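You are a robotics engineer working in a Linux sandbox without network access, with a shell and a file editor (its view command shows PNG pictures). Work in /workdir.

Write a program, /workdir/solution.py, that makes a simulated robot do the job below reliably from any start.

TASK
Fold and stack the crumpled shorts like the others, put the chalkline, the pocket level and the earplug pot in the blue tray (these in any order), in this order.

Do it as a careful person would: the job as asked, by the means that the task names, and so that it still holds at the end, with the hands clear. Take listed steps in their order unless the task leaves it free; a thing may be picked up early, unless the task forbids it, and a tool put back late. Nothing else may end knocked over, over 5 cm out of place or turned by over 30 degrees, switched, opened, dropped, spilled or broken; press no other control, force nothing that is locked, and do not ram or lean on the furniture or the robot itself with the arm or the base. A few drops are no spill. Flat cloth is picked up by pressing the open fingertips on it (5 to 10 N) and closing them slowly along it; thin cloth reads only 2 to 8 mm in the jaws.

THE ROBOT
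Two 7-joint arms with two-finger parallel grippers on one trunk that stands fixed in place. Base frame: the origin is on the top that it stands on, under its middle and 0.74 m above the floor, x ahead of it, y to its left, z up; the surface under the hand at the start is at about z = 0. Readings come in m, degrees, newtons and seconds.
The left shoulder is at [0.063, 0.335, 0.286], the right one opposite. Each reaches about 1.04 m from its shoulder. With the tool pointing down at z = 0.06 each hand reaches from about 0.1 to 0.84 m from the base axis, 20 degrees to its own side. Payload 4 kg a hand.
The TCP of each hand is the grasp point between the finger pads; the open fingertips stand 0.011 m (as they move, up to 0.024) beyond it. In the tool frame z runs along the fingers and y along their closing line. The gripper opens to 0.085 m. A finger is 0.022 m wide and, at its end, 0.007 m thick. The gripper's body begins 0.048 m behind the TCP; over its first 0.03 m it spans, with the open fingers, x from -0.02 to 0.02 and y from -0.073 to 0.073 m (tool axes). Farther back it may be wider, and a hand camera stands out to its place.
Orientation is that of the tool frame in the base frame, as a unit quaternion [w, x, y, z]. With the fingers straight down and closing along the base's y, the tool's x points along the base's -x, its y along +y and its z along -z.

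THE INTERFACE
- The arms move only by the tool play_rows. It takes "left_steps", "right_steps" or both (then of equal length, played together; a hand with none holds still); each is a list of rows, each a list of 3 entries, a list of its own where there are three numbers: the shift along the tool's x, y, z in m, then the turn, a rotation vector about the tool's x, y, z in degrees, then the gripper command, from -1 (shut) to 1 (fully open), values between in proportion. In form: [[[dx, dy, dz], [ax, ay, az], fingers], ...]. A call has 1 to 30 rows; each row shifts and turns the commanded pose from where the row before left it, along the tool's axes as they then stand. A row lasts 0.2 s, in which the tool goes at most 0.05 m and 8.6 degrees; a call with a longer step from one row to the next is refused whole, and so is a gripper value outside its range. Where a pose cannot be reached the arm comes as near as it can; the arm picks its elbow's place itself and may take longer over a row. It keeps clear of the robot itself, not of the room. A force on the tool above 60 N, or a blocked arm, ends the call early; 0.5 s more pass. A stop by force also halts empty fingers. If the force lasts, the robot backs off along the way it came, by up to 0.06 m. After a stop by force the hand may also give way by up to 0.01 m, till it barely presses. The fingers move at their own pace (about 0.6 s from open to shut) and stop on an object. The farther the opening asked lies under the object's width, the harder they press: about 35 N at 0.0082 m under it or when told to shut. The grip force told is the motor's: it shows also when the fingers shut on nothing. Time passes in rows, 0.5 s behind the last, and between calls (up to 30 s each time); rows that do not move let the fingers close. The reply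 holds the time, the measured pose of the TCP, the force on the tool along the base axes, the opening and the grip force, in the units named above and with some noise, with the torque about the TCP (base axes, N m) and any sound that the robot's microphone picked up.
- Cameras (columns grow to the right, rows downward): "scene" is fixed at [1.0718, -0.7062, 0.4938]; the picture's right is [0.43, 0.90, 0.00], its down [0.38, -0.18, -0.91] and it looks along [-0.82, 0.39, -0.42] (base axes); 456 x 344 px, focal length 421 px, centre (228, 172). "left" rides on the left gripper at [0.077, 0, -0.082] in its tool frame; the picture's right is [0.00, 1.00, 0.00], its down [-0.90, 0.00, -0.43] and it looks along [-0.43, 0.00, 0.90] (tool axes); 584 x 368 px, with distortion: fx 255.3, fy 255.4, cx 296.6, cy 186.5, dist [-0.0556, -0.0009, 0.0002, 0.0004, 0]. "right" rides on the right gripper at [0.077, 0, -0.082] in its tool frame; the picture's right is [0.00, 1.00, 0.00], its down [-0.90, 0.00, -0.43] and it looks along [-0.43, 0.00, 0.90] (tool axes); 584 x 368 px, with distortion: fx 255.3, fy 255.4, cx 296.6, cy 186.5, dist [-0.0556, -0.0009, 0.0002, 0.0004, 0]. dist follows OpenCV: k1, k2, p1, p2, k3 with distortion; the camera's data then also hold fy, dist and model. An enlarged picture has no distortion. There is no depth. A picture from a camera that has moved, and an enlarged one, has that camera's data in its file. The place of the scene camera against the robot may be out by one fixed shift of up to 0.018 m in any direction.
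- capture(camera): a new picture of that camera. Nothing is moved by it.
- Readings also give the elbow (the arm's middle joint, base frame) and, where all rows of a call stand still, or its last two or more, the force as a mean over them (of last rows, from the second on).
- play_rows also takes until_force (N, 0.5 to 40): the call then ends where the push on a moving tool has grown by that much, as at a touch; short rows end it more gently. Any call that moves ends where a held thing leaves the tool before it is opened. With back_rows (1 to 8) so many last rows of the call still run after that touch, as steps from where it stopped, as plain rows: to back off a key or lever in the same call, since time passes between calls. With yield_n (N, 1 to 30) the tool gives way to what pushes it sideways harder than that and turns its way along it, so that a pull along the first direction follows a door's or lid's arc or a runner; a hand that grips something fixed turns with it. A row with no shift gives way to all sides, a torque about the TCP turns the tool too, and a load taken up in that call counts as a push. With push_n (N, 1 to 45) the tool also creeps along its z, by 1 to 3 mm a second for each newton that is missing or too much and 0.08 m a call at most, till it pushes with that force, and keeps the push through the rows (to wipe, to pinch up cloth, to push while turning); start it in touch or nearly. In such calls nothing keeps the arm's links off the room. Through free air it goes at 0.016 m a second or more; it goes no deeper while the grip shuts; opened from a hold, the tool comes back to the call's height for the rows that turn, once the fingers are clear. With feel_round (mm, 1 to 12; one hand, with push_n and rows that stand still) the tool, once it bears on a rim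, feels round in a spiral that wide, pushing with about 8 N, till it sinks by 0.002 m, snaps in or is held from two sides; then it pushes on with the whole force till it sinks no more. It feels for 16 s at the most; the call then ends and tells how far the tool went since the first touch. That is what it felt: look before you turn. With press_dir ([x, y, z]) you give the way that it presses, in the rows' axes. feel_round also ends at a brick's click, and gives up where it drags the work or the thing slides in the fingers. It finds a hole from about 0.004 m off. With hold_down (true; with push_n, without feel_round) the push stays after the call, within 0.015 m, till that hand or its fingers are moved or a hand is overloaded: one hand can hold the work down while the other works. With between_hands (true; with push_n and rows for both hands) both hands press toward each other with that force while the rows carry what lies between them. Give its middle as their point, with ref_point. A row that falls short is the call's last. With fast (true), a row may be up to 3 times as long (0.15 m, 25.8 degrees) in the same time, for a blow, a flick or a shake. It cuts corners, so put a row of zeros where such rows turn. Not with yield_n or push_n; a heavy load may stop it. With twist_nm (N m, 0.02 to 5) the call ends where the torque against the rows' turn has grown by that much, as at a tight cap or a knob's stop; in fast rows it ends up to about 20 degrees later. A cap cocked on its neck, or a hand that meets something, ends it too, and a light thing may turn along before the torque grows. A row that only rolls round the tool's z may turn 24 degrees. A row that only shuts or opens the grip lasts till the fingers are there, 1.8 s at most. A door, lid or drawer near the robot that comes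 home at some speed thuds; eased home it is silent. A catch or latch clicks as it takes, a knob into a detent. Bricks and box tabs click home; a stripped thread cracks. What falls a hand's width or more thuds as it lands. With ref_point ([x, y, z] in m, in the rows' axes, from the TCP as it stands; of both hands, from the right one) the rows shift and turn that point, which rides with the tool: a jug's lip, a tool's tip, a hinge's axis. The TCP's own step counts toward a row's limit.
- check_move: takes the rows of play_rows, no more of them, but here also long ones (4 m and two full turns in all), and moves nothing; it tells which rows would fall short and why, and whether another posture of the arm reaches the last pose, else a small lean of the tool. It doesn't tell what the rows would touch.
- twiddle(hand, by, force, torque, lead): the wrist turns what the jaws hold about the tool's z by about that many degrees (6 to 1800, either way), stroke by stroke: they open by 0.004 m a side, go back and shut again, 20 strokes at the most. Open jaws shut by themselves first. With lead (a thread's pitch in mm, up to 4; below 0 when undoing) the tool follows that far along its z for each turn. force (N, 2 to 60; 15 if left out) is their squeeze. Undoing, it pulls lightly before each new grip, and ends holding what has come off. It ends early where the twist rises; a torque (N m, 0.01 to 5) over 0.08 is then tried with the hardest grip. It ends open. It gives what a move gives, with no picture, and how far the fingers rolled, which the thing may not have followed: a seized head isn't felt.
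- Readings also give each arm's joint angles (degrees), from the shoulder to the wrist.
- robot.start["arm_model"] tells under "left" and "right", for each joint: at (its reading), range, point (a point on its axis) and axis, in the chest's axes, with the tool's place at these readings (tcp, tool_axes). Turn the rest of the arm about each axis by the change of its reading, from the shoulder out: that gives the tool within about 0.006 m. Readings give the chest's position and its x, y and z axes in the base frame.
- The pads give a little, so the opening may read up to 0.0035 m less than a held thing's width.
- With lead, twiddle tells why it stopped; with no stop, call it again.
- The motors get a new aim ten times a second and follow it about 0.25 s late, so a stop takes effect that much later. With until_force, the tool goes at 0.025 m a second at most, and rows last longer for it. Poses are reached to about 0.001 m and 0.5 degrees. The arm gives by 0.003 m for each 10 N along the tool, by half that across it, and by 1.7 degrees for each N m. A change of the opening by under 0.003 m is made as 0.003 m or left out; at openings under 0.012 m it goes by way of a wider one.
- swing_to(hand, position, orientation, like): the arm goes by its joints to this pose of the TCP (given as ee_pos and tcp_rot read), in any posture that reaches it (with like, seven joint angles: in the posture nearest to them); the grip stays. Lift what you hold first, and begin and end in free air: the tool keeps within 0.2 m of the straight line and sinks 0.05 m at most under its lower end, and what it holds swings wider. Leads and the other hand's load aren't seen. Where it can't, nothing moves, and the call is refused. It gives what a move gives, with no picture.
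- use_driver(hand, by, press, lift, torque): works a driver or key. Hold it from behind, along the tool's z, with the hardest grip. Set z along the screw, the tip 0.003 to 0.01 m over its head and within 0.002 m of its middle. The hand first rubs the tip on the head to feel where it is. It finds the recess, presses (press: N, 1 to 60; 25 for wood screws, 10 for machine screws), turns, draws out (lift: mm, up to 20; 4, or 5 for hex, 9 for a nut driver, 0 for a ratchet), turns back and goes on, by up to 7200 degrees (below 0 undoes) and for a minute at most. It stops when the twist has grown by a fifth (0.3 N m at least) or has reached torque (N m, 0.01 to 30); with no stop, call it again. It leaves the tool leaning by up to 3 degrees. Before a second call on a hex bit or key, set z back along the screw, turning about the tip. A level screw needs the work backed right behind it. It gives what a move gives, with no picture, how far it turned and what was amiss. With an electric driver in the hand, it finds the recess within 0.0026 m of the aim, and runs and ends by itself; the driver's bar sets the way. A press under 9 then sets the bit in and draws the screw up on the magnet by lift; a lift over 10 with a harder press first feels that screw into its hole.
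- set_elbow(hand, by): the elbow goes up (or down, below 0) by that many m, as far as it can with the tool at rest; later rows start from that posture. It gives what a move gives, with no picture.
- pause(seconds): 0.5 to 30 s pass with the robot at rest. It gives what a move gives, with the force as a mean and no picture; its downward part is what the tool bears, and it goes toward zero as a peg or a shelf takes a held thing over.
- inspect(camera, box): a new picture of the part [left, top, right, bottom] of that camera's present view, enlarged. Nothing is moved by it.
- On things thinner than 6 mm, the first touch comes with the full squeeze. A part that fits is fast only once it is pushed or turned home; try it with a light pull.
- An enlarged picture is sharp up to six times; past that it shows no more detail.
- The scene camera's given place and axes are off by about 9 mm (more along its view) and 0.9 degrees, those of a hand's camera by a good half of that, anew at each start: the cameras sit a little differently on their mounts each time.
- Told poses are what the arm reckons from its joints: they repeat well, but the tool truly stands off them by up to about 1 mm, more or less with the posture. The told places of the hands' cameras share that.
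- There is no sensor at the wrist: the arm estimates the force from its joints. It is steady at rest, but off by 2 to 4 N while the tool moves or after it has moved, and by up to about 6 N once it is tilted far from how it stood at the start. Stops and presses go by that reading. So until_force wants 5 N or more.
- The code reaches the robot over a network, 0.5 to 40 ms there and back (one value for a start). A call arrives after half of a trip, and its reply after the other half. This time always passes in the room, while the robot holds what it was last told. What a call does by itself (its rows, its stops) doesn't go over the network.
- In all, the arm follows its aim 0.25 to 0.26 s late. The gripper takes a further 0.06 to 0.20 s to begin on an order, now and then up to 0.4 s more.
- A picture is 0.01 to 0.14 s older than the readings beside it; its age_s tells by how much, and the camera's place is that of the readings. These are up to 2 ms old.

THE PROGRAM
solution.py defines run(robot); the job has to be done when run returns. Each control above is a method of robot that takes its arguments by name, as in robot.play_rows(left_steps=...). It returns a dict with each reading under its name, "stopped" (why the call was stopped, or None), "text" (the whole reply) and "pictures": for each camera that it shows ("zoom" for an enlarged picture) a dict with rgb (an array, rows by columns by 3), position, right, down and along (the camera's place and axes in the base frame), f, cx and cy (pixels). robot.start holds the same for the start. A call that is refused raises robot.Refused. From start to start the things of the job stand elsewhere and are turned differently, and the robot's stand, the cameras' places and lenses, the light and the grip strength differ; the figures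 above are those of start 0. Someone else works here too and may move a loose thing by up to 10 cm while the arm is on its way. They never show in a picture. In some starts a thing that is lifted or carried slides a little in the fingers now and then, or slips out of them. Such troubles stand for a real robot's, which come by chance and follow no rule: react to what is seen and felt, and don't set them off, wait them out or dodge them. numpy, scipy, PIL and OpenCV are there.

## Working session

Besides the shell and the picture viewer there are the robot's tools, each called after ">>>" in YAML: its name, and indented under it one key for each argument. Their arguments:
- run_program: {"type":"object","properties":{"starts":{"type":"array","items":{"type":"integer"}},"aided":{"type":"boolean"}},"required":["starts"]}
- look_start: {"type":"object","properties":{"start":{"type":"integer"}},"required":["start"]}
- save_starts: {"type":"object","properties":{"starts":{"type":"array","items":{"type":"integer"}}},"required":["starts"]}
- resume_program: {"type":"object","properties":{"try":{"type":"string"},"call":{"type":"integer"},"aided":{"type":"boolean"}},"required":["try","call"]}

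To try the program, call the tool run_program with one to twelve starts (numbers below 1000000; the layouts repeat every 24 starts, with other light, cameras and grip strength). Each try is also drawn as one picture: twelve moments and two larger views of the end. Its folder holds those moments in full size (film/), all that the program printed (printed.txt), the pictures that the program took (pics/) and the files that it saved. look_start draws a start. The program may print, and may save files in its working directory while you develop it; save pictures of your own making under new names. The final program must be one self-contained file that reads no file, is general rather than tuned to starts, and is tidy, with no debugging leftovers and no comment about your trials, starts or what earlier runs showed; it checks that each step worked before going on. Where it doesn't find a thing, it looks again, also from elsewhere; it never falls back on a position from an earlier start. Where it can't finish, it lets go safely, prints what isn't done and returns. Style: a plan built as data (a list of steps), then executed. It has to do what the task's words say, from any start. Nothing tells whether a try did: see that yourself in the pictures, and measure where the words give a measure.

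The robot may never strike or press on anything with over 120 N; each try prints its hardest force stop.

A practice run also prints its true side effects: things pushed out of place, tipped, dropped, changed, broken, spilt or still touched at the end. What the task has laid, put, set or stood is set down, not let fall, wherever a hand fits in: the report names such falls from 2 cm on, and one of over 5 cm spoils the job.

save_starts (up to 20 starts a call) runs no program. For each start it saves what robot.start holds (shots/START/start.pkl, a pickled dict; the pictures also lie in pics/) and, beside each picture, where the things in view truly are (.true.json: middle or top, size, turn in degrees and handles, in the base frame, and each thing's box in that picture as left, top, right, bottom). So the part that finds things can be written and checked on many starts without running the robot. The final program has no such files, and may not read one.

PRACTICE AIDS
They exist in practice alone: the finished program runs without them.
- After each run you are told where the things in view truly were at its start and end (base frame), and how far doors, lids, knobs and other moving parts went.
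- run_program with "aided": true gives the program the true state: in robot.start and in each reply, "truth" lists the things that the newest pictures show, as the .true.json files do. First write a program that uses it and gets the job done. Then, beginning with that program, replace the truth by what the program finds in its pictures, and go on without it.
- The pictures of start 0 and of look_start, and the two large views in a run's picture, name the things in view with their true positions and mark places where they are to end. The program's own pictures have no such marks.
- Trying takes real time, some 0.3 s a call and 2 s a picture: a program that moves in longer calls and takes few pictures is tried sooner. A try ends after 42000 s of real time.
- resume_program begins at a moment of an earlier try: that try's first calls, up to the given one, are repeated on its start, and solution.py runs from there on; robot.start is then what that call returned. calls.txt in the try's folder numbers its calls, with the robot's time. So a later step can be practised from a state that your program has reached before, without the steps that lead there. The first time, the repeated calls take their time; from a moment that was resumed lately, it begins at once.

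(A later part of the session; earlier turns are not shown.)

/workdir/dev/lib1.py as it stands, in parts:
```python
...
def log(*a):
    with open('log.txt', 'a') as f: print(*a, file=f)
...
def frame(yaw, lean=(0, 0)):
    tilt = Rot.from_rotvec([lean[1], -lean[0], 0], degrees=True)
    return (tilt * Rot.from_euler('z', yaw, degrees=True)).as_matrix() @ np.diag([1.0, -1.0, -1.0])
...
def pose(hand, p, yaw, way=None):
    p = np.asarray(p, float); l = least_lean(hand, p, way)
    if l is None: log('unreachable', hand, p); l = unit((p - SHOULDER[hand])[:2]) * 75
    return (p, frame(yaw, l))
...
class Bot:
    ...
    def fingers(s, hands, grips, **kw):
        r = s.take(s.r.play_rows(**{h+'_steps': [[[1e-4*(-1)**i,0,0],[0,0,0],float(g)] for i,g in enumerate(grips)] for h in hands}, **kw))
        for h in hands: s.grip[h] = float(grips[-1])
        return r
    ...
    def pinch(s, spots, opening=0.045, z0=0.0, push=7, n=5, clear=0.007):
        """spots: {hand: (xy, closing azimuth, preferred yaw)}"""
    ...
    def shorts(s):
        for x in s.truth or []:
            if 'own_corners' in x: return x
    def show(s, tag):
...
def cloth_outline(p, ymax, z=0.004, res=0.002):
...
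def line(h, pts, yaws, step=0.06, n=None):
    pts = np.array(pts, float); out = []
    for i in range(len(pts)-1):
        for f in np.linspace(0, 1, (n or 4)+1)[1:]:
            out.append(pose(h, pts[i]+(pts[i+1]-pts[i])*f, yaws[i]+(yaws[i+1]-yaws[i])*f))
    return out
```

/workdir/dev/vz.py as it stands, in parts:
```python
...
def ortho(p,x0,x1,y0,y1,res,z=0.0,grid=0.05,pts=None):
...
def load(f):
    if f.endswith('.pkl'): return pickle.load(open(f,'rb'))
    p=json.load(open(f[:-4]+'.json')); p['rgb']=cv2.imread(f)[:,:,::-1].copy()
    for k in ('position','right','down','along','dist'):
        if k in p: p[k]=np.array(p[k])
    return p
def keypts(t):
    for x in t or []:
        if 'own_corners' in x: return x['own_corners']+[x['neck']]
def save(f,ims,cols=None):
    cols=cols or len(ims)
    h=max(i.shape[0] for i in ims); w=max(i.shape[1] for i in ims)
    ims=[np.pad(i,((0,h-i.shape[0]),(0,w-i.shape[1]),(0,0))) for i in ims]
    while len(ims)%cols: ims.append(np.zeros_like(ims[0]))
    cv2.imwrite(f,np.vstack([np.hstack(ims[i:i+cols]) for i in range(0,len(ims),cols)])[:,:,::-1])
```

```bash
cd /workdir; for i in 1 2 3 7 5 6 8 13 10 14 15 16; do d=$(ls -d runs/*_start$i | tail -1); echo "== $d"; grep -v -e '^s1' -e '^s2' -e '^home' -e '^hang2' -e '^grips' $d/log.txt | cut -c1-150 | head -12; done
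```

```text
== runs/007_start1
shut right t 22.7 dt 7.3 dz 0.0065 lean 0 [1.8, 0.4, 7.0] 0.0081 9.5
held  32.3 [(0.0853, 0.1, [0.6, -0.7, 0.6]), (0.0077, 7.0, [1.2, -0.9, 2.1])]
shut left t 45.1 dt 12.1 dz 0.0053 lean 0 [0.8, -1.4, 7.5] 0.0087 5.5
shut right t 45.1 dt 12.1 dz 0.0113 lean 0 [0.7, -0.5, 6.6] 0.0071 4.9
short left 0.009 [ 0.659 -0.151  0.544] [ 0.66  -0.143  0.55 ]
short right 0.01 [ 0.661 -0.4    0.546] [ 0.66  -0.408  0.55 ]
held up 61.1 [(0.0047, 28.7, [-1.0, -9.1, -2.3]), (0.004, 34.5, [2.4, 7.9, -1.1])]
right hand row 17 (row 17: joint 4 at its end (1 is at the shoulder); short by 0.002 m and 5.0 degrees) [51.3, 46.4, -19.2, 85.2, 17.6, 49.5, 13.9] [-
short left 0.098 [ 0.309 -0.154  0.073] [ 0.22  -0.143  0.035]
short right 0.096 [ 0.311 -0.411  0.067] [ 0.22  -0.408  0.035]
held down 65.2 [(0.0047, 28.2, [1.3, -18.3, -0.3]), (0.004, 34.2, [0.6, 18.4, 2.7])]
== runs/007_start2
shut right t 17.0 dt 7.9 dz 0.0063 lean nan [1.0, -0.8, 6.6] 0.008 11.8
held  27.6 [(0.0851, 0.1, [2.3, -0.7, -0.1]), (0.0072, 8.8, [0.6, -1.2, 1.4])]
shut left t 39.4 dt 3.1 dz 0.0053 lean 0 [2.6, -0.9, 6.1] 0.0072 27.9
shut right t 39.4 dt 3.1 dz 0.0117 lean nan [0.0, 1.1, 7.8] 0.0076 21.9
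short left 0.009 [ 0.659 -0.05   0.545] [ 0.66  -0.043  0.55 ]
short right 0.007 [ 0.662 -0.303  0.547] [ 0.66  -0.308  0.55 ]
held up 46.5 [(0.0051, 21.1, [3.2, -8.6, -2.7]), (0.0036, 9.5, [-0.4, 7.1, -0.8])]
right hand row 17 (row 17: joint 4 at its end (1 is at the shoulder); short by 0.002 m and 6.0 degrees) [35.2, 40.6, -27.8, 99.9, 25.7, 45.2, 14.1] [1
short left 0.129 [ 0.341 -0.045  0.081] [ 0.22  -0.043  0.035]
short right 0.131 [ 0.344 -0.315  0.077] [ 0.22  -0.308  0.035]
held down 50.5 [(0.0047, 20.0, [3.6, -7.0, -0.1]), (0.0036, 8.2, [0.8, 6.3, 0.4])]
== runs/007_start3
shut right t 22.7 dt 7.9 dz 0.0064 lean nan [0.9, 1.0, 6.9] 0.0087 8.0
held  33.1 [(0.0853, 0.0, [-0.8, -1.9, -0.7]), (0.0087, 8.6, [0.0, -1.5, 6.9])]
shut left t 47.5 dt 3.7 dz 0.0050 lean 13 [-0.6, -2.3, 7.9] 0.0081 21.6
shut right t 47.5 dt 3.7 dz 0.0055 lean 0 [0.2, -0.3, 7.4] 0.004 17.7
short right 0.007 [ 0.663 -0.503  0.544] [ 0.66  -0.502  0.55 ]
held up 56.0 [(0.0071, 19.6, [-2.2, 2.3, -1.5]), (0.0028, 28.6, [-0.3, 1.0, -1.1])]
right hand row 18 (row 18: joint 4 at its end (1 is at the shoulder); short by 0.002 m and 5.0 degrees) [68.0, 54.5, -2.3, 67.3, 2.3, 58.3, 19.4] [-36
short left 0.061 [ 0.277 -0.239  0.056] [ 0.22  -0.237  0.035]
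short right 0.062 [ 0.279 -0.503  0.055] [ 0.22  -0.502  0.035]
held down 60.9 [(0.0065, 17.3, [-0.7, -2.8, -1.3]), (0.0031, 28.7, [-0.4, 1.2, -0.8])]
== runs/007_start7
shut right t 18.8 dt 8.1 dz 0.0070 lean 0 [1.3, -0.6, 6.7] 0.0084 4.7
held  29.2 [(0.0853, 0.1, [0.8, -0.3, -0.7]), (0.0049, 28.3, [-1.1, -0.8, 2.3])]
shut left t 41.4 dt 15.7 dz 0.0064 lean 0 [-1.5, 2.1, 7.0] 0.0081 5.3
shut right t 41.4 dt 15.7 dz 0.0108 lean 0 [-0.1, 1.0, 7.3] 0.0041 31.6
short left 0.007 [ 0.657 -0.008  0.547] [ 0.66  -0.002  0.55 ]
held up 61.0 [(0.0051, 31.6, [-1.3, -4.5, -1.8]), (0.0041, 31.7, [0.1, 6.8, 0.4])]
right hand row 17 (row 17: joint 4 at its end (1 is at the shoulder); short by 0.002 m and 6.0 degrees) [33.2, 37.6, -28.8, 110.3, 28.4, 37.8, 10.4] [
short left 0.098 [ 0.312 -0.008  0.069] [ 0.22  -0.002  0.035]
short right 0.1 [ 0.314 -0.268  0.069] [ 0.22  -0.267  0.035]
held down 65.3 [(0.0049, 30.9, [0.4, -11.7, -1.0]), (0.0041, 31.6, [0.4, 11.2, 1.3])]
== runs/007_start5
shut right t 17.6 dt 3.5 dz 0.0063 lean 0 [0.5, 2.5, 7.0] 0.0029 26.5
held  28.6 [(0.0853, 0.0, [-0.7, 1.5, 0.9]), (0.0029, 27.0, [-0.7, -0.9, 1.2])]
shut left t 42.8 dt 7.5 dz 0.0051 lean 0 [-1.5, 0.6, 6.0] 0.0029 26.9
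shut right t 42.8 dt 7.5 dz 0.0068 lean 0 [-0.8, -0.2, 7.2] 0.0025 7.4
held  55.2 [(0.0029, 27.2, [-0.4, -0.9, 1.3]), (0.0022, 7.6, [-1.3, 1.9, -0.1])]
== runs/007_start6
shut right t 17.5 dt 4.2 dz 0.0065 lean nan [-0.4, -0.2, 5.8] 0.0029 32.3
held  31.0 [(0.0852, 0.0, [-1.5, 0.2, -0.5]), (0.0024, 32.9, [-1.5, -4.0, 2.9])]
shut left t 45.2 dt 8.1 dz 0.0043 lean 0 [-0.3, -0.7, 7.2] 0.0072 4.2
shut right t 45.2 dt 8.1 dz 0.0074 lean 0 [-1.0, 1.1, 6.8] 0.0031 33.3
short left 0.007 [0.302 0.057 0.041] [0.3   0.064 0.04 ]
short right 0.007 [ 0.298 -0.55   0.037] [ 0.3   -0.556  0.04 ]
held  58.2 [(0.0036, 30.1, [0.7, -12.7, -0.8]), (0.0031, 33.4, [0.5, 10.8, 1.7])]
== runs/007_start8
shut right t 23.8 dt 3.5 dz 0.0066 lean 0 [0.0, -1.6, 6.7] 0.0029 35.5
held  37.5 [(0.0852, 0.1, [-1.2, 0.2, 1.0]), (0.0024, 35.3, [-0.1, -2.3, 9.8])]
shut left t 52.5 dt 7.5 dz 0.0068 lean 0 [-1.5, -0.5, 7.1] 0.0029 38.6
shut right t 52.5 dt 7.5 dz 0.0061 lean nan [-1.1, -0.7, 5.7] 0.0029 13.1
short left 0.014 [ 0.307 -0.136  0.051] [ 0.3   -0.129  0.04 ]
held  64.9 [(0.0029, 38.6, [4.4, -6.5, 16.9]), (0.0029, 11.9, [-0.5, 2.4, 3.6])]
short left 0.008 [ 0.302 -0.129  0.137] [ 0.303 -0.132  0.145]
== runs/007_start13
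shut right t 17.3 dt 3.1 dz 0.0064 lean 0 [0.9, 0.6, 6.7] 0.0029 17.2
held  27.9 [(0.0853, 0.0, [-0.9, -0.2, 0.6]), (0.0029, 16.5, [-0.5, -1.7, 1.6])]
shut left t 42.5 dt 4.9 dz 0.0036 lean 0 [-2.4, -0.6, 7.2] 0.0031 24.9
shut right t 42.5 dt 4.9 dz 0.0072 lean 0 [-1.5, 0.8, 7.0] 0.0068 20.4
held  52.3 [(0.0031, 24.9, [0.7, -4.8, 1.2]), (0.0039, 24.5, [0.1, 3.8, 0.2])]
== runs/007_start10
shut right t 17.7 dt 3.1 dz 0.0062 lean 0 [2.6, -0.7, 7.0] 0.0072 21.5
held  29.2 [(0.0851, 0.0, [0.6, 1.2, 1.9]), (0.0065, 19.6, [0.6, -3.0, 2.0])]
shut left t 42.4 dt 3.9 dz 0.0064 lean 0 [2.0, 0.1, 7.3] 0.0049 24.3
shut right t 42.4 dt 3.9 dz 0.0050 lean 0 [2.3, -0.9, 7.2] 0.0023 24.7
short left 0.006 [ 0.662 -0.052  0.544] [ 0.66  -0.049  0.55 ]
short right 0.009 [ 0.665 -0.312  0.543] [ 0.66  -0.315  0.55 ]
held up 51.1 [(0.0043, 24.7, [-0.6, 1.3, -2.1]), (0.0023, 25.2, [-1.3, -0.3, -0.9])]
right hand row 17 (row 17: joint 4 at its end (1 is at the shoulder); short by 0.002 m and 5.0 degrees) [39.1, 40.2, -22.9, 99.4, 21.4, 44.6, 17.4] [9
short left 0.124 [ 0.337 -0.049  0.077] [ 0.22  -0.049  0.035]
short right 0.125 [ 0.337 -0.316  0.079] [ 0.22  -0.315  0.035]
held down 55.1 [(0.0043, 24.8, [1.6, 0.2, 0.5]), (0.0023, 24.8, [0.5, -0.3, -0.1])]
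== runs/007_start14
shut right t 17.8 dt 8.3 dz 0.0074 lean 0 [2.1, 1.3, 7.7] 0.0085 5.4
held  35.3 [(0.0853, 0.1, [-0.4, 0.9, 2.7]), (0.0047, 26.5, [0.4, -2.0, 5.6])]
shut left t 47.6 dt 3.7 dz 0.0093 lean 0 [0.5, 2.4, 7.9] 0.006 18.1
shut right t 47.6 dt 3.7 dz 0.0077 lean 0 [0.7, 1.4, 7.5] 0.0045 26.4
short left 0.007 [ 0.664 -0.044  0.544] [ 0.66  -0.043  0.55 ]
held up 55.1 [(0.004, 26.7, [-0.8, -0.2, -0.3]), (0.004, 26.2, [0.4, -1.2, -1.5])]
right hand row 17 (row 17: joint 4 at its end (1 is at the shoulder); short by 0.002 m and 5.0 degrees) [40.3, 39.4, -20.4, 100.1, 18.8, 43.7, 19.5] [
short left 0.124 [ 0.336 -0.046  0.078] [ 0.22  -0.043  0.035]
short right 0.125 [ 0.337 -0.309  0.079] [ 0.22  -0.308  0.035]
held down 59.1 [(0.004, 27.0, [0.9, 0.2, 2.1]), (0.004, 26.4, [1.0, -0.2, -1.4])]
== runs/007_start15
shut right t 17.6 dt 8.2 dz 0.0067 lean 0 [0.7, 1.9, 8.7] 0.0085 8.0
STOP stopped in row 14 (right hand): the held thing left the tool; the commanded pose is now th
held  29.1 [(0.0852, 0.0, [0.6, 0.7, -1.1]), (0.0, 15.6, [0.0, 0.1, -1.0])]
right hand row 1 (row 1: joint 6 at its end (1 is at the shoulder); short by 0.006 m and 0.0 degrees) [-12.7, -2.7, -9.5, 101.2, -0.2, 81.3, 3.5] [-12
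short right 0.072 [ 0.516 -0.508  0.663] [ 0.516 -0.508  0.736]
STOP stopped in row 17 (left hand): the arm was blocked (hand on the other arm); the commanded 
pinch unreachable left [ 0.502 -0.509]
STOP stopped in row 16 (left hand): the arm was blocked (hand on the other arm); the commanded 
left hand  row 15 (row 15: the arm would meet the other arm; short by 0.024 m and 0.0 degrees) [41.3, 81.8, -53.8, 25.3, 23.5, 50.0, 39.2] [-16.0, 28.
left hand  row 4 (row 4: joint 4 at its end (1 is at the shoulder); short by 0.008 m and 0.0 degrees) [48.9, 92.3, -56.2, 3.8, 20.4, 58.6, 50.8] [-15.
short left 0.053 [ 0.5   -0.44   0.031] [ 0.502 -0.493  0.03 ]
short right 0.058 [ 0.48  -0.452  0.071] [ 0.466 -0.414  0.029]
== runs/007_start16
shut right t 17.8 dt 3.9 dz 0.0066 lean nan [2.5, -0.1, 7.0] 0.0068 21.1
held  29.2 [(0.0851, 0.0, [-0.1, -0.5, -0.2]), (0.0065, 19.4, [-0.9, -1.9, 2.7])]
shut left t 43.8 dt 3.3 dz 0.0067 lean 0 [-0.4, -0.4, 7.1] 0.0065 15.5
shut right t 43.8 dt 3.3 dz 0.0060 lean 0 [-2.5, -0.6, 6.9] 0.0 19.2
short left 0.007 [ 0.662 -0.046  0.544] [ 0.66  -0.043  0.55 ]
held up 50.9 [(0.0049, 23.5, [-1.6, -1.2, -4.2]), (0.0, 19.5, [1.3, -0.1, -0.3])]
right hand row 17 (row 17: joint 4 at its end (1 is at the shoulder); short by 0.002 m and 5.0 degrees) [37.8, 39.9, -24.1, 100.5, 22.5, 44.1, 16.9] [
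short left 0.124 [ 0.337 -0.043  0.077] [ 0.22  -0.043  0.035]
short right 0.124 [ 0.336 -0.309  0.079] [ 0.22  -0.308  0.035]
held down 54.9 [(0.0049, 23.3, [1.2, 0.7, -0.4]), (0.0, 19.5, [2.6, 0.9, 0.4])]
```

```bash
cd /workdir
cat > t.py <<'E'
import sys; sys.path.insert(0,'dev')
from vz import *
ims=[]
for s in (3,1,10,14,5,6):
  for n in ('s1','s2'):
    p,t=load(f'runs/007_start{s}/{n}.pkl'); k=keypts(t); y=[x for x in t if 'own_corners' in x][0]['centre'][1]
    im=ortho(p,0.2,0.76,y-0.36,y+0.36,0.002,0.005,grid=0.1,pts=k); cv2.putText(im,f'{s} {n}',(40,270),0,0.6,(255,255,0),2); ims.append(im)
save('v/a.png',ims,4)
E
python3 t.py
```

```text
(no output)
```

View /workdir/v/a.png

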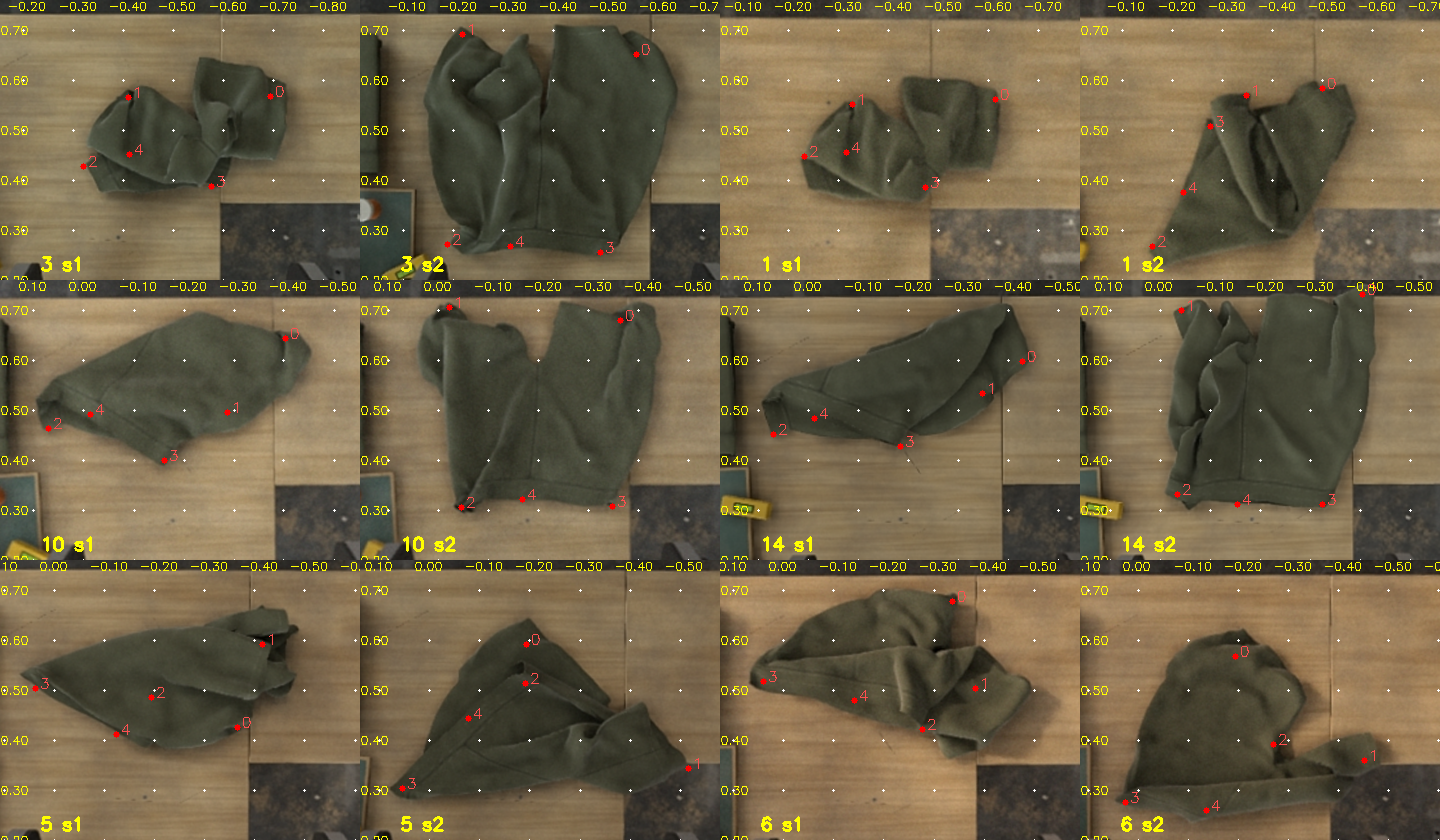

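```bash
cd /workdir; cat > t.py <<'E'
import sys; sys.path.insert(0,'dev')
from vz import *
def mosaic(d,names,x0,x1,y0,y1,res,gam=0.7):
    out=None
    for n in names:
        p,t=load(f'{d}/{n}.pkl'); im=ortho(p,x0,x1,y0,y1,res,0.005,grid=0)
        m=cv2.erode((im.sum(2)>0).astype('u1'),np.ones((5,5)))>0
        if out is None: out=im
        else: out[m]=im[m]
    return np.clip(255*(out/170.)**gam,0,255).astype('u1')
a=mosaic('runs/007_start3',['s2']+['y%d'%i for i in range(6)],0.22,0.75,-0.68,-0.12,0.0007)
b=mosaic('runs/007_start10',['s1','z2','z1','z0'],0.35,0.72,-0.47,0.1,0.0009)
c=mosaic('runs/007_start3',['s1','z2','z1','z0'],0.35,0.66,-0.77,-0.2,0.0009)
h=a.shape[0]; r=np.vstack([b[:,:633],c[:,:633]])
save('v/a.png',[a,r])
E
python3 t.py
```

```text
(no output)
```

View /workdir/v/a.png

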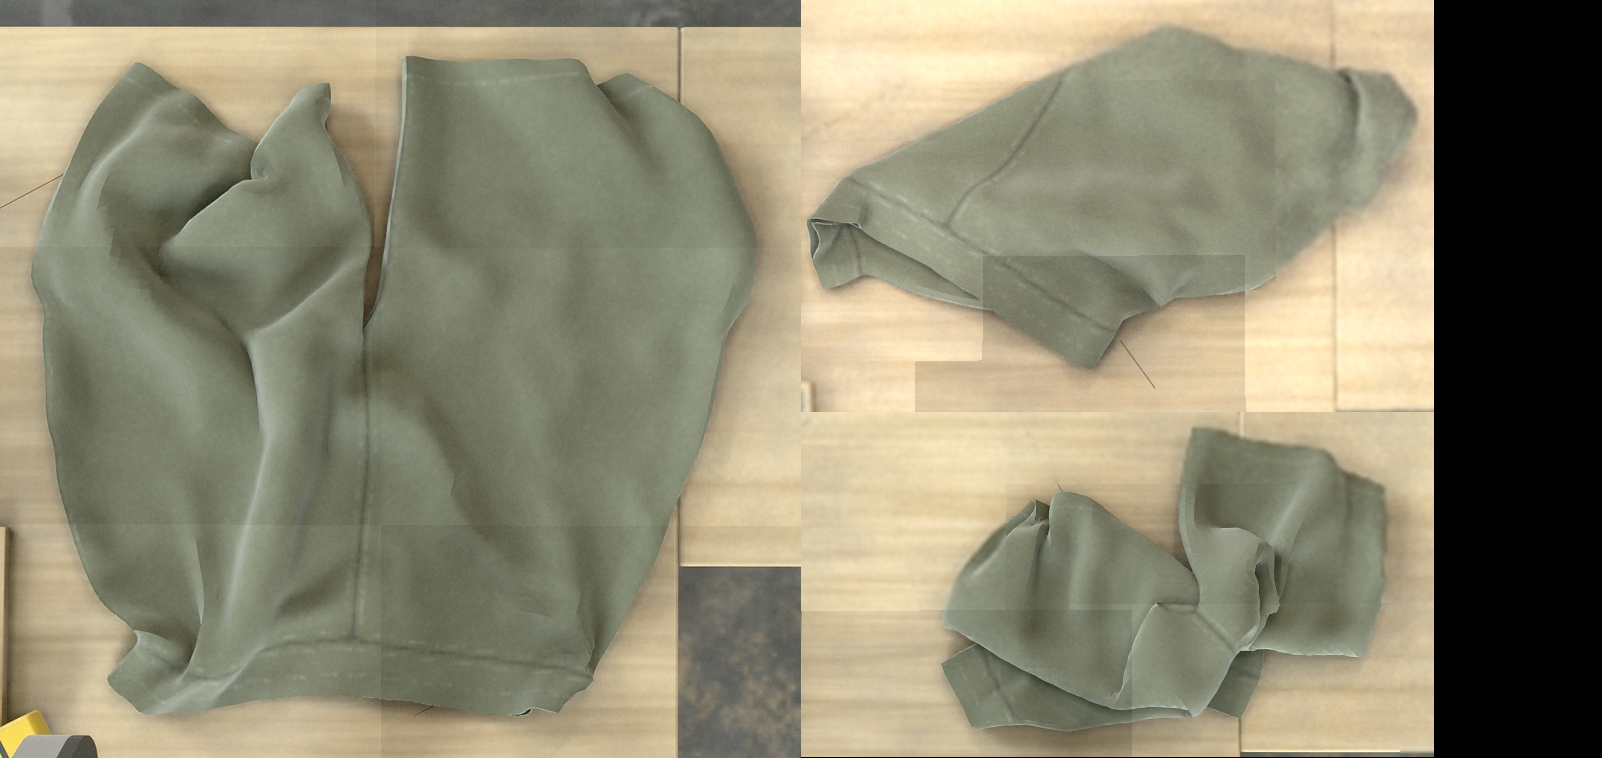

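```bash
cd /workdir
cat >> dev/vz.py <<'E'
def mosaic(d,names,x0,x1,y0,y1,res,gam=0.7,z=0.005,pts=True,tag=None):
    out=None
    for n in names:
        p,t=load(f'{d}/{n}.pkl'); im=ortho(p,x0,x1,y0,y1,res,z,grid=0)
        m=cv2.erode((im.sum(2)>0).astype('u1'),np.ones((5,5)))>0
        if out is None: out=im
        else: out[m]=im[m]
    out=np.clip(255*(out/np.percentile(out,97))**gam,0,255).astype('u1')
    for i,q in enumerate((keypts(t) or []) if pts else []):
        c=(int(round((y1-q[1])/res)),int(round((x1-q[0])/res))); cv2.circle(out,c,2,(255,0,0),-1); cv2.putText(out,str(i),(c[0]+4,c[1]),0,0.45,(255,40,40),1)
    if tag: cv2.putText(out,tag,(4,16),0,0.55,(0,0,255),2)
    return out
def centre(d,n):
    return [x for x in load(f'{d}/{n}.pkl')[1] if 'own_corners' in x][0]['centre']
E
cat > t.py <<'E'
import sys; sys.path.insert(0,'dev')
from vz import *
ims=[]
for s in (13,5,6,8,14,16):
    d=f'runs/007_start{s}'; c=centre(d,'s1')
    ims.append(mosaic(d,['s1','z2','z1','z0'],0.33,0.72,c[1]-0.3,c[1]+0.33,0.0013,tag=str(s)))
save('v/a.png',ims,3)
E
python3 t.py
```

```text
(no output)
```

View /workdir/v/a.png

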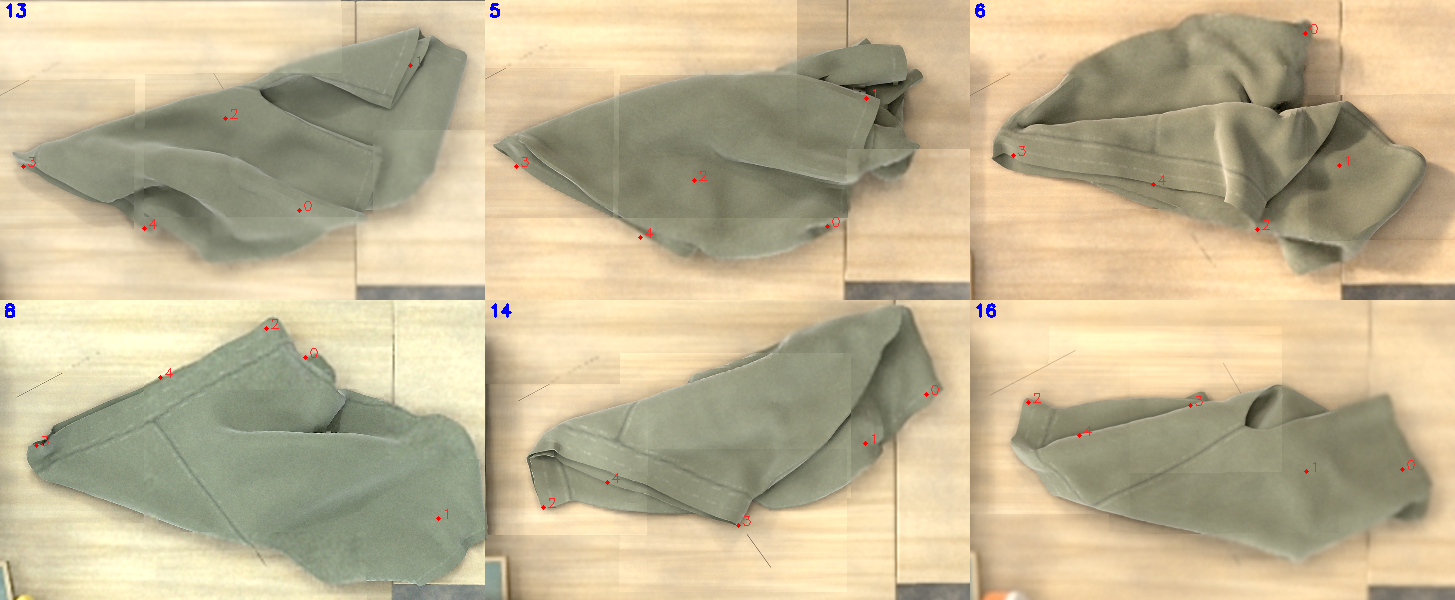

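```bash
cd /workdir; ls; cat dev/lib1.py
```

```text
dev
mk.py
mont.py
mont2.py
pics
runs
shots
solution.py
start0
t.py
v
import numpy as np, cv2, pickle, time, os, re
from scipy.spatial.transform import Rotation as Rot
from scipy import ndimage as ndi
np.set_printoptions(precision=3, suppress=True, linewidth=200)
HANDS = ('left', 'right')
SHOULDER = {'left': np.array([0.063, 0.335, 0.286]), 'right': np.array([0.063, -0.335, 0.286])}
CAMERA = np.array([0.077, 0.0, -0.082])
def log(*a):
    with open('log.txt', 'a') as f: print(*a, file=f)
def unit(v): v = np.asarray(v, float); return v / (np.linalg.norm(v) + 1e-12)
def azimuth(v): return float(np.degrees(np.arctan2(v[1], v[0])))
def heading(a): return np.array([np.cos(np.radians(a)), np.sin(np.radians(a))])
def wrap(a, span=360): return (a + span / 2) % span - span / 2
def at(xy, z): return np.array([xy[0], xy[1], z], float)
def frame(yaw, lean=(0, 0)):
    tilt = Rot.from_rotvec([lean[1], -lean[0], 0], degrees=True)
    return (tilt * Rot.from_euler('z', yaw, degrees=True)).as_matrix() @ np.diag([1.0, -1.0, -1.0])
def qmat(q): return Rot.from_quat([q[1], q[2], q[3], q[0]]).as_matrix()
def mquat(R):
    q = Rot.from_matrix(R).as_quat(); return [float(q[3]), float(q[0]), float(q[1]), float(q[2])]
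def reaches(hand, p, z):
    v = p - 0.31 * z - SHOULDER[hand]; d = np.linalg.norm(v)
    if not 0.27 < d < 0.712: return False
    u = v / d; up = unit(np.array([0, 0, 1.0]) - u[2] * u)
    a = (0.421 ** 2 - 0.314 ** 2 + d * d) / (2 * d)
    fore = unit(v - a * u - np.sqrt(0.421 ** 2 - a * a) * up)
    return fore @ z > np.cos(np.radians(104))
def least_lean(hand, p, way=None):
    way = unit((p - SHOULDER[hand])[:2]) if way is None else way
    for t in np.arange(0, 100, 1.0):
        if reaches(hand, p, frame(0, way * t)[:, 2]): return way * t
    return None
def pose(hand, p, yaw, way=None):
    p = np.asarray(p, float); l = least_lean(hand, p, way)
    if l is None: log('unreachable', hand, p); l = unit((p - SHOULDER[hand])[:2]) * 75
    return (p, frame(yaw, l))
def yaw_for(hand, xy, close, prefer=None):
    """camera side for a closing direction"""
    out = azimuth(np.asarray(xy[:2]) - SHOULDER[hand][:2])
    c = [out + wrap(close + s - out) for s in (90, -90)]
    c = [y for y in c if abs(y - out) < 150]
    return min(c, key=lambda y: abs(y - (out if prefer is None else prefer)))
def opening_cmd(w): return float(np.clip(w / 0.0425 - 1, -1, 1))
def tip(w): return float(np.interp(w, [0, 0.013, 0.025, 0.04, 0.06, 0.085], [0.024, 0.0246, 0.024, 0.0228, 0.019, 0.011]))
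class Bot:
    def __init__(s, robot):
        s.r = robot; s.last = robot.start; s.k = 0
        s.grip = {h: (-1.0 if s.last[h+'_width'] < 0.012 else opening_cmd(s.last[h+'_width'])) for h in HANDS}
        s.truth = robot.start.get('truth')
    def pos(s, h): return np.array(s.last[h+'_ee_pos'], float)
    def rot(s, h): return qmat(s.last[h+'_tcp_rot'])
    def width(s, h): return s.last[h+'_width']
    def take(s, r):
        if 'left_ee_pos' in r: s.last = r
        if r.get('truth'): s.truth = r['truth']
        if r.get('stopped'): log('STOP', r['stopped'][:90])
        for k in r:
            if 'out of reach' in k: log(k[:10], r[k], s.last['left_joint angles'], s.last['right_joint angles'])
        return r
    def move(s, left=None, right=None, speed=0.24, turn=41, grip=None, settle=0, **kw):
        ways = {h: w for h, w in zip(HANDS, (left, right)) if w is not None}
        ways = {h: ([w] if isinstance(w, tuple) else w) for h, w in ways.items()}
        if grip: s.grip.update(grip)
        pts = {h: [(s.pos(h), s.rot(h))] for h in ways}
        for h in ways:
            for p, R in ways[h]:
                pts[h].append((pts[h][-1][0] if p is None else np.array(p, float), pts[h][-1][1] if R is None else R))
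        cost = [0.0]
        for i in range(len(next(iter(ways.values())))):
            cost.append(cost[-1] + max(1e-3, *[max(np.linalg.norm(q[i+1][0]-q[i][0])/(speed*0.2), np.degrees(Rot.from_matrix(q[i][1].T@q[i+1][1]).magnitude())/(turn*0.2)) for q in pts.values()]))
        n = int(np.ceil(cost[-1])); rows = {}
        from scipy.spatial.transform import Slerp
        ts = np.linspace(0, cost[-1], n+1)
        for h, q in pts.items():
            P = np.stack([np.interp(ts, cost, [x[0][j] for x in q]) for j in range(3)], 1)
            Rs = Slerp(cost, Rot.from_matrix([x[1] for x in q]))(np.clip(ts, 0, cost[-1]))
            rows[h] = [[Rs[k].inv().apply(P[k+1]-P[k]).tolist(), (Rs[k].inv()*Rs[k+1]).as_rotvec(degrees=True).tolist(), s.grip[h]] for k in range(n)]
            rows[h] += [[[0,0,0],[0,0,0],s.grip[h]]]*settle
        for a in range(0, n+settle, 30):
            r = s.take(s.r.play_rows(**{h+'_steps': rows[h][a:a+30] for h in ways}, **kw))
            if r['stopped']: break
        for h in ways:
            e = np.linalg.norm(s.pos(h)-pts[h][-1][0])
            if e > 0.006 and not r['stopped']: log('short', h, round(e,3), s.pos(h), pts[h][-1][0])
        return r
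    def fingers(s, hands, grips, **kw):
        r = s.take(s.r.play_rows(**{h+'_steps': [[[1e-4*(-1)**i,0,0],[0,0,0],float(g)] for i,g in enumerate(grips)] for h in hands}, **kw))
        for h in hands: s.grip[h] = float(grips[-1])
        return r
    def home(s, h, p, R):
        out = azimuth(p - SHOULDER[h])
        like = [-out if h == 'left' else out, 20, 0, 80, 0, 60, 0]
        r = s.take(s.r.swing_to(hand=h, position=[float(x) for x in p], orientation=mquat(R), like=like))
        log('home', h, r[h+'_joint angles'], r['time'])
    def view(s, h, cam, yaw=0, lean=(25.5, 0)):
        R = frame(yaw, lean); return (np.asarray(cam, float) - R @ CAMERA, R)
    def pic(s, cam, name=None, box=None):
        r = s.take(s.r.capture(camera=cam) if box is None else s.r.inspect(camera=cam, box=[int(x) for x in box]))
        p = r['pictures'][cam if box is None else 'zoom']
        if name: pickle.dump((p, r.get('truth')), open(name+'.pkl','wb'))
        return p
    def pinch_pose(s, h, xy, close, opening, z0=0.0, prefer=None):
        yaw = yaw_for(h, xy, close, prefer); side = heading(yaw)
        if side @ (np.asarray(xy[:2]) - SHOULDER[h][:2]) < 0: side = -side
        l = least_lean(h, at(xy, 0.03), side)
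        if l is None: log('pinch unreachable', h, xy); l = side*45
        t = np.radians(np.linalg.norm(l)); R = frame(yaw, l)
        low = tip(opening)*np.cos(t) + 0.011*np.sin(t)
        return at(np.asarray(xy[:2]) - R[:2,2]*tip(opening), z0+low), R, yaw
    def pinch(s, spots, opening=0.045, z0=0.0, push=7, n=5, clear=0.007):
        """spots: {hand: (xy, closing azimuth, preferred yaw)}"""
        g = opening_cmd(opening); P = {h: s.pinch_pose(h, v[0], v[1], opening, z0, v[2]) for h, v in spots.items()}
        s.move(**{h: [(p+[0,0,0.12]-R[:,2]*[.05,.05,0], R), (p+[0,0,0.03], R)] for h,(p,R,_) in P.items()}, grip={h:g for h in spots})
        s.move(**{h: (p+[0,0,clear], R) for h,(p,R,_) in P.items()}, speed=0.1)
        t0 = s.last['time']
        kw = {}
        r = s.fingers(list(spots), [g,g]+list(np.linspace(g,-1,n+1))[1:]+[-1,-1], push_n=push)
        for h in spots: log('shut', h, 't %.1f dt %.1f'%(t0, r['time']-t0), 'dz %.4f'%(s.pos(h)[2]-P[h][0][2]), 'lean %.0f'%np.degrees(np.arccos(-P[h][1][2,2])), r[h+'_ft_force'], r[h+'_width'], r[h+'_grip_force'])
        return {h: P[h][2] for h in P}
    def release(s, hands, w=0.04):
        s.fingers(hands, [opening_cmd(w)]*3)
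        s.move(**{h: (s.pos(h)+[0,0,0.1], None) for h in hands})
    def held(s, tag=''):
        log('held', tag, s.last['time'], [(s.width(h), s.last[h+'_grip_force'], s.last[h+'_ft_force']) for h in HANDS])
    def shorts(s):
        for x in s.truth or []:
            if 'own_corners' in x: return x
    def show(s, tag):
        x = s.shorts(); log(tag, s.last['time'], x and [x[k] for k in ('own_corners','neck','top_z','lies_open')])
def project(p, P):
    P = np.asarray(P, float) - p['position']
    a = np.maximum(P @ p['along'], 1e-3); u = P @ p['right'] / a; v = P @ p['down'] / a
    r2 = u*u + v*v; k = p.get('dist', np.zeros(5)); s = 1 + k[0]*r2 + k[1]*r2*r2
    U = (u*s + 2*k[2]*u*v + k[3]*(r2+2*u*u))*p['f'] + p['cx']; V = (v*s + k[2]*(r2+2*v*v) + 2*k[3]*u*v)*p.get('fy', p['f']) + p['cy']
    return np.where(r2 > 3, -99, U), np.where(r2 > 3, -99, V)
def cloth_outline(p, ymax, z=0.004, res=0.002):
    xs = np.arange(0.1, 0.8, res); ys = np.arange(-1.1, ymax, res)
    X, Y = np.meshgrid(xs, ys, indexing='ij'); U, V = project(p, np.stack([X, Y, np.full_like(X, z)], -1))
    im = cv2.remap(p['rgb'], U.astype('f4'), V.astype('f4'), cv2.INTER_LINEAR)
    L = np.log(cv2.GaussianBlur(im.astype('f4'), (0,0), 1.0)+1); a = L[...,0]-L[...,1]; b = L[...,2]-L[...,1]; g = L[...,1]
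    ok = g > 1; wood = ok & (g > np.percentile(g[ok], 60)) & (a - b > 0.2)
    a -= np.median(a[wood]); b -= np.median(b[wood])
    m = ndi.binary_opening(ok & (a < -0.085) & (b < 0.16) & (a+b < -0.02), iterations=2)
    lab, n = ndi.label(m); m = ndi.binary_fill_holes(lab == 1+np.argmax(np.bincount(lab.ravel())[1:]))
    c = max(cv2.findContours(m.astype('u1'), cv2.RETR_EXTERNAL, cv2.CHAIN_APPROX_NONE)[0], key=len)[:,0]
    return np.stack([xs[c[:,1]], ys[c[:,0]]], 1)
START = int(re.findall(r'start(\d+)', os.getcwd())[-1]) if 'start' in os.getcwd() else 0
def pile_of(truth): return np.array(max([x['centre'] for x in truth if x['name'].startswith('folded')], key=lambda c:c[2]))
def line(h, pts, yaws, step=0.06, n=None):
    pts = np.array(pts, float); out = []
    for i in range(len(pts)-1):
        for f in np.linspace(0, 1, (n or 4)+1)[1:]:
            out.append(pose(h, pts[i]+(pts[i+1]-pts[i])*f, yaws[i]+(yaws[i+1]-yaws[i])*f))
    return out
```

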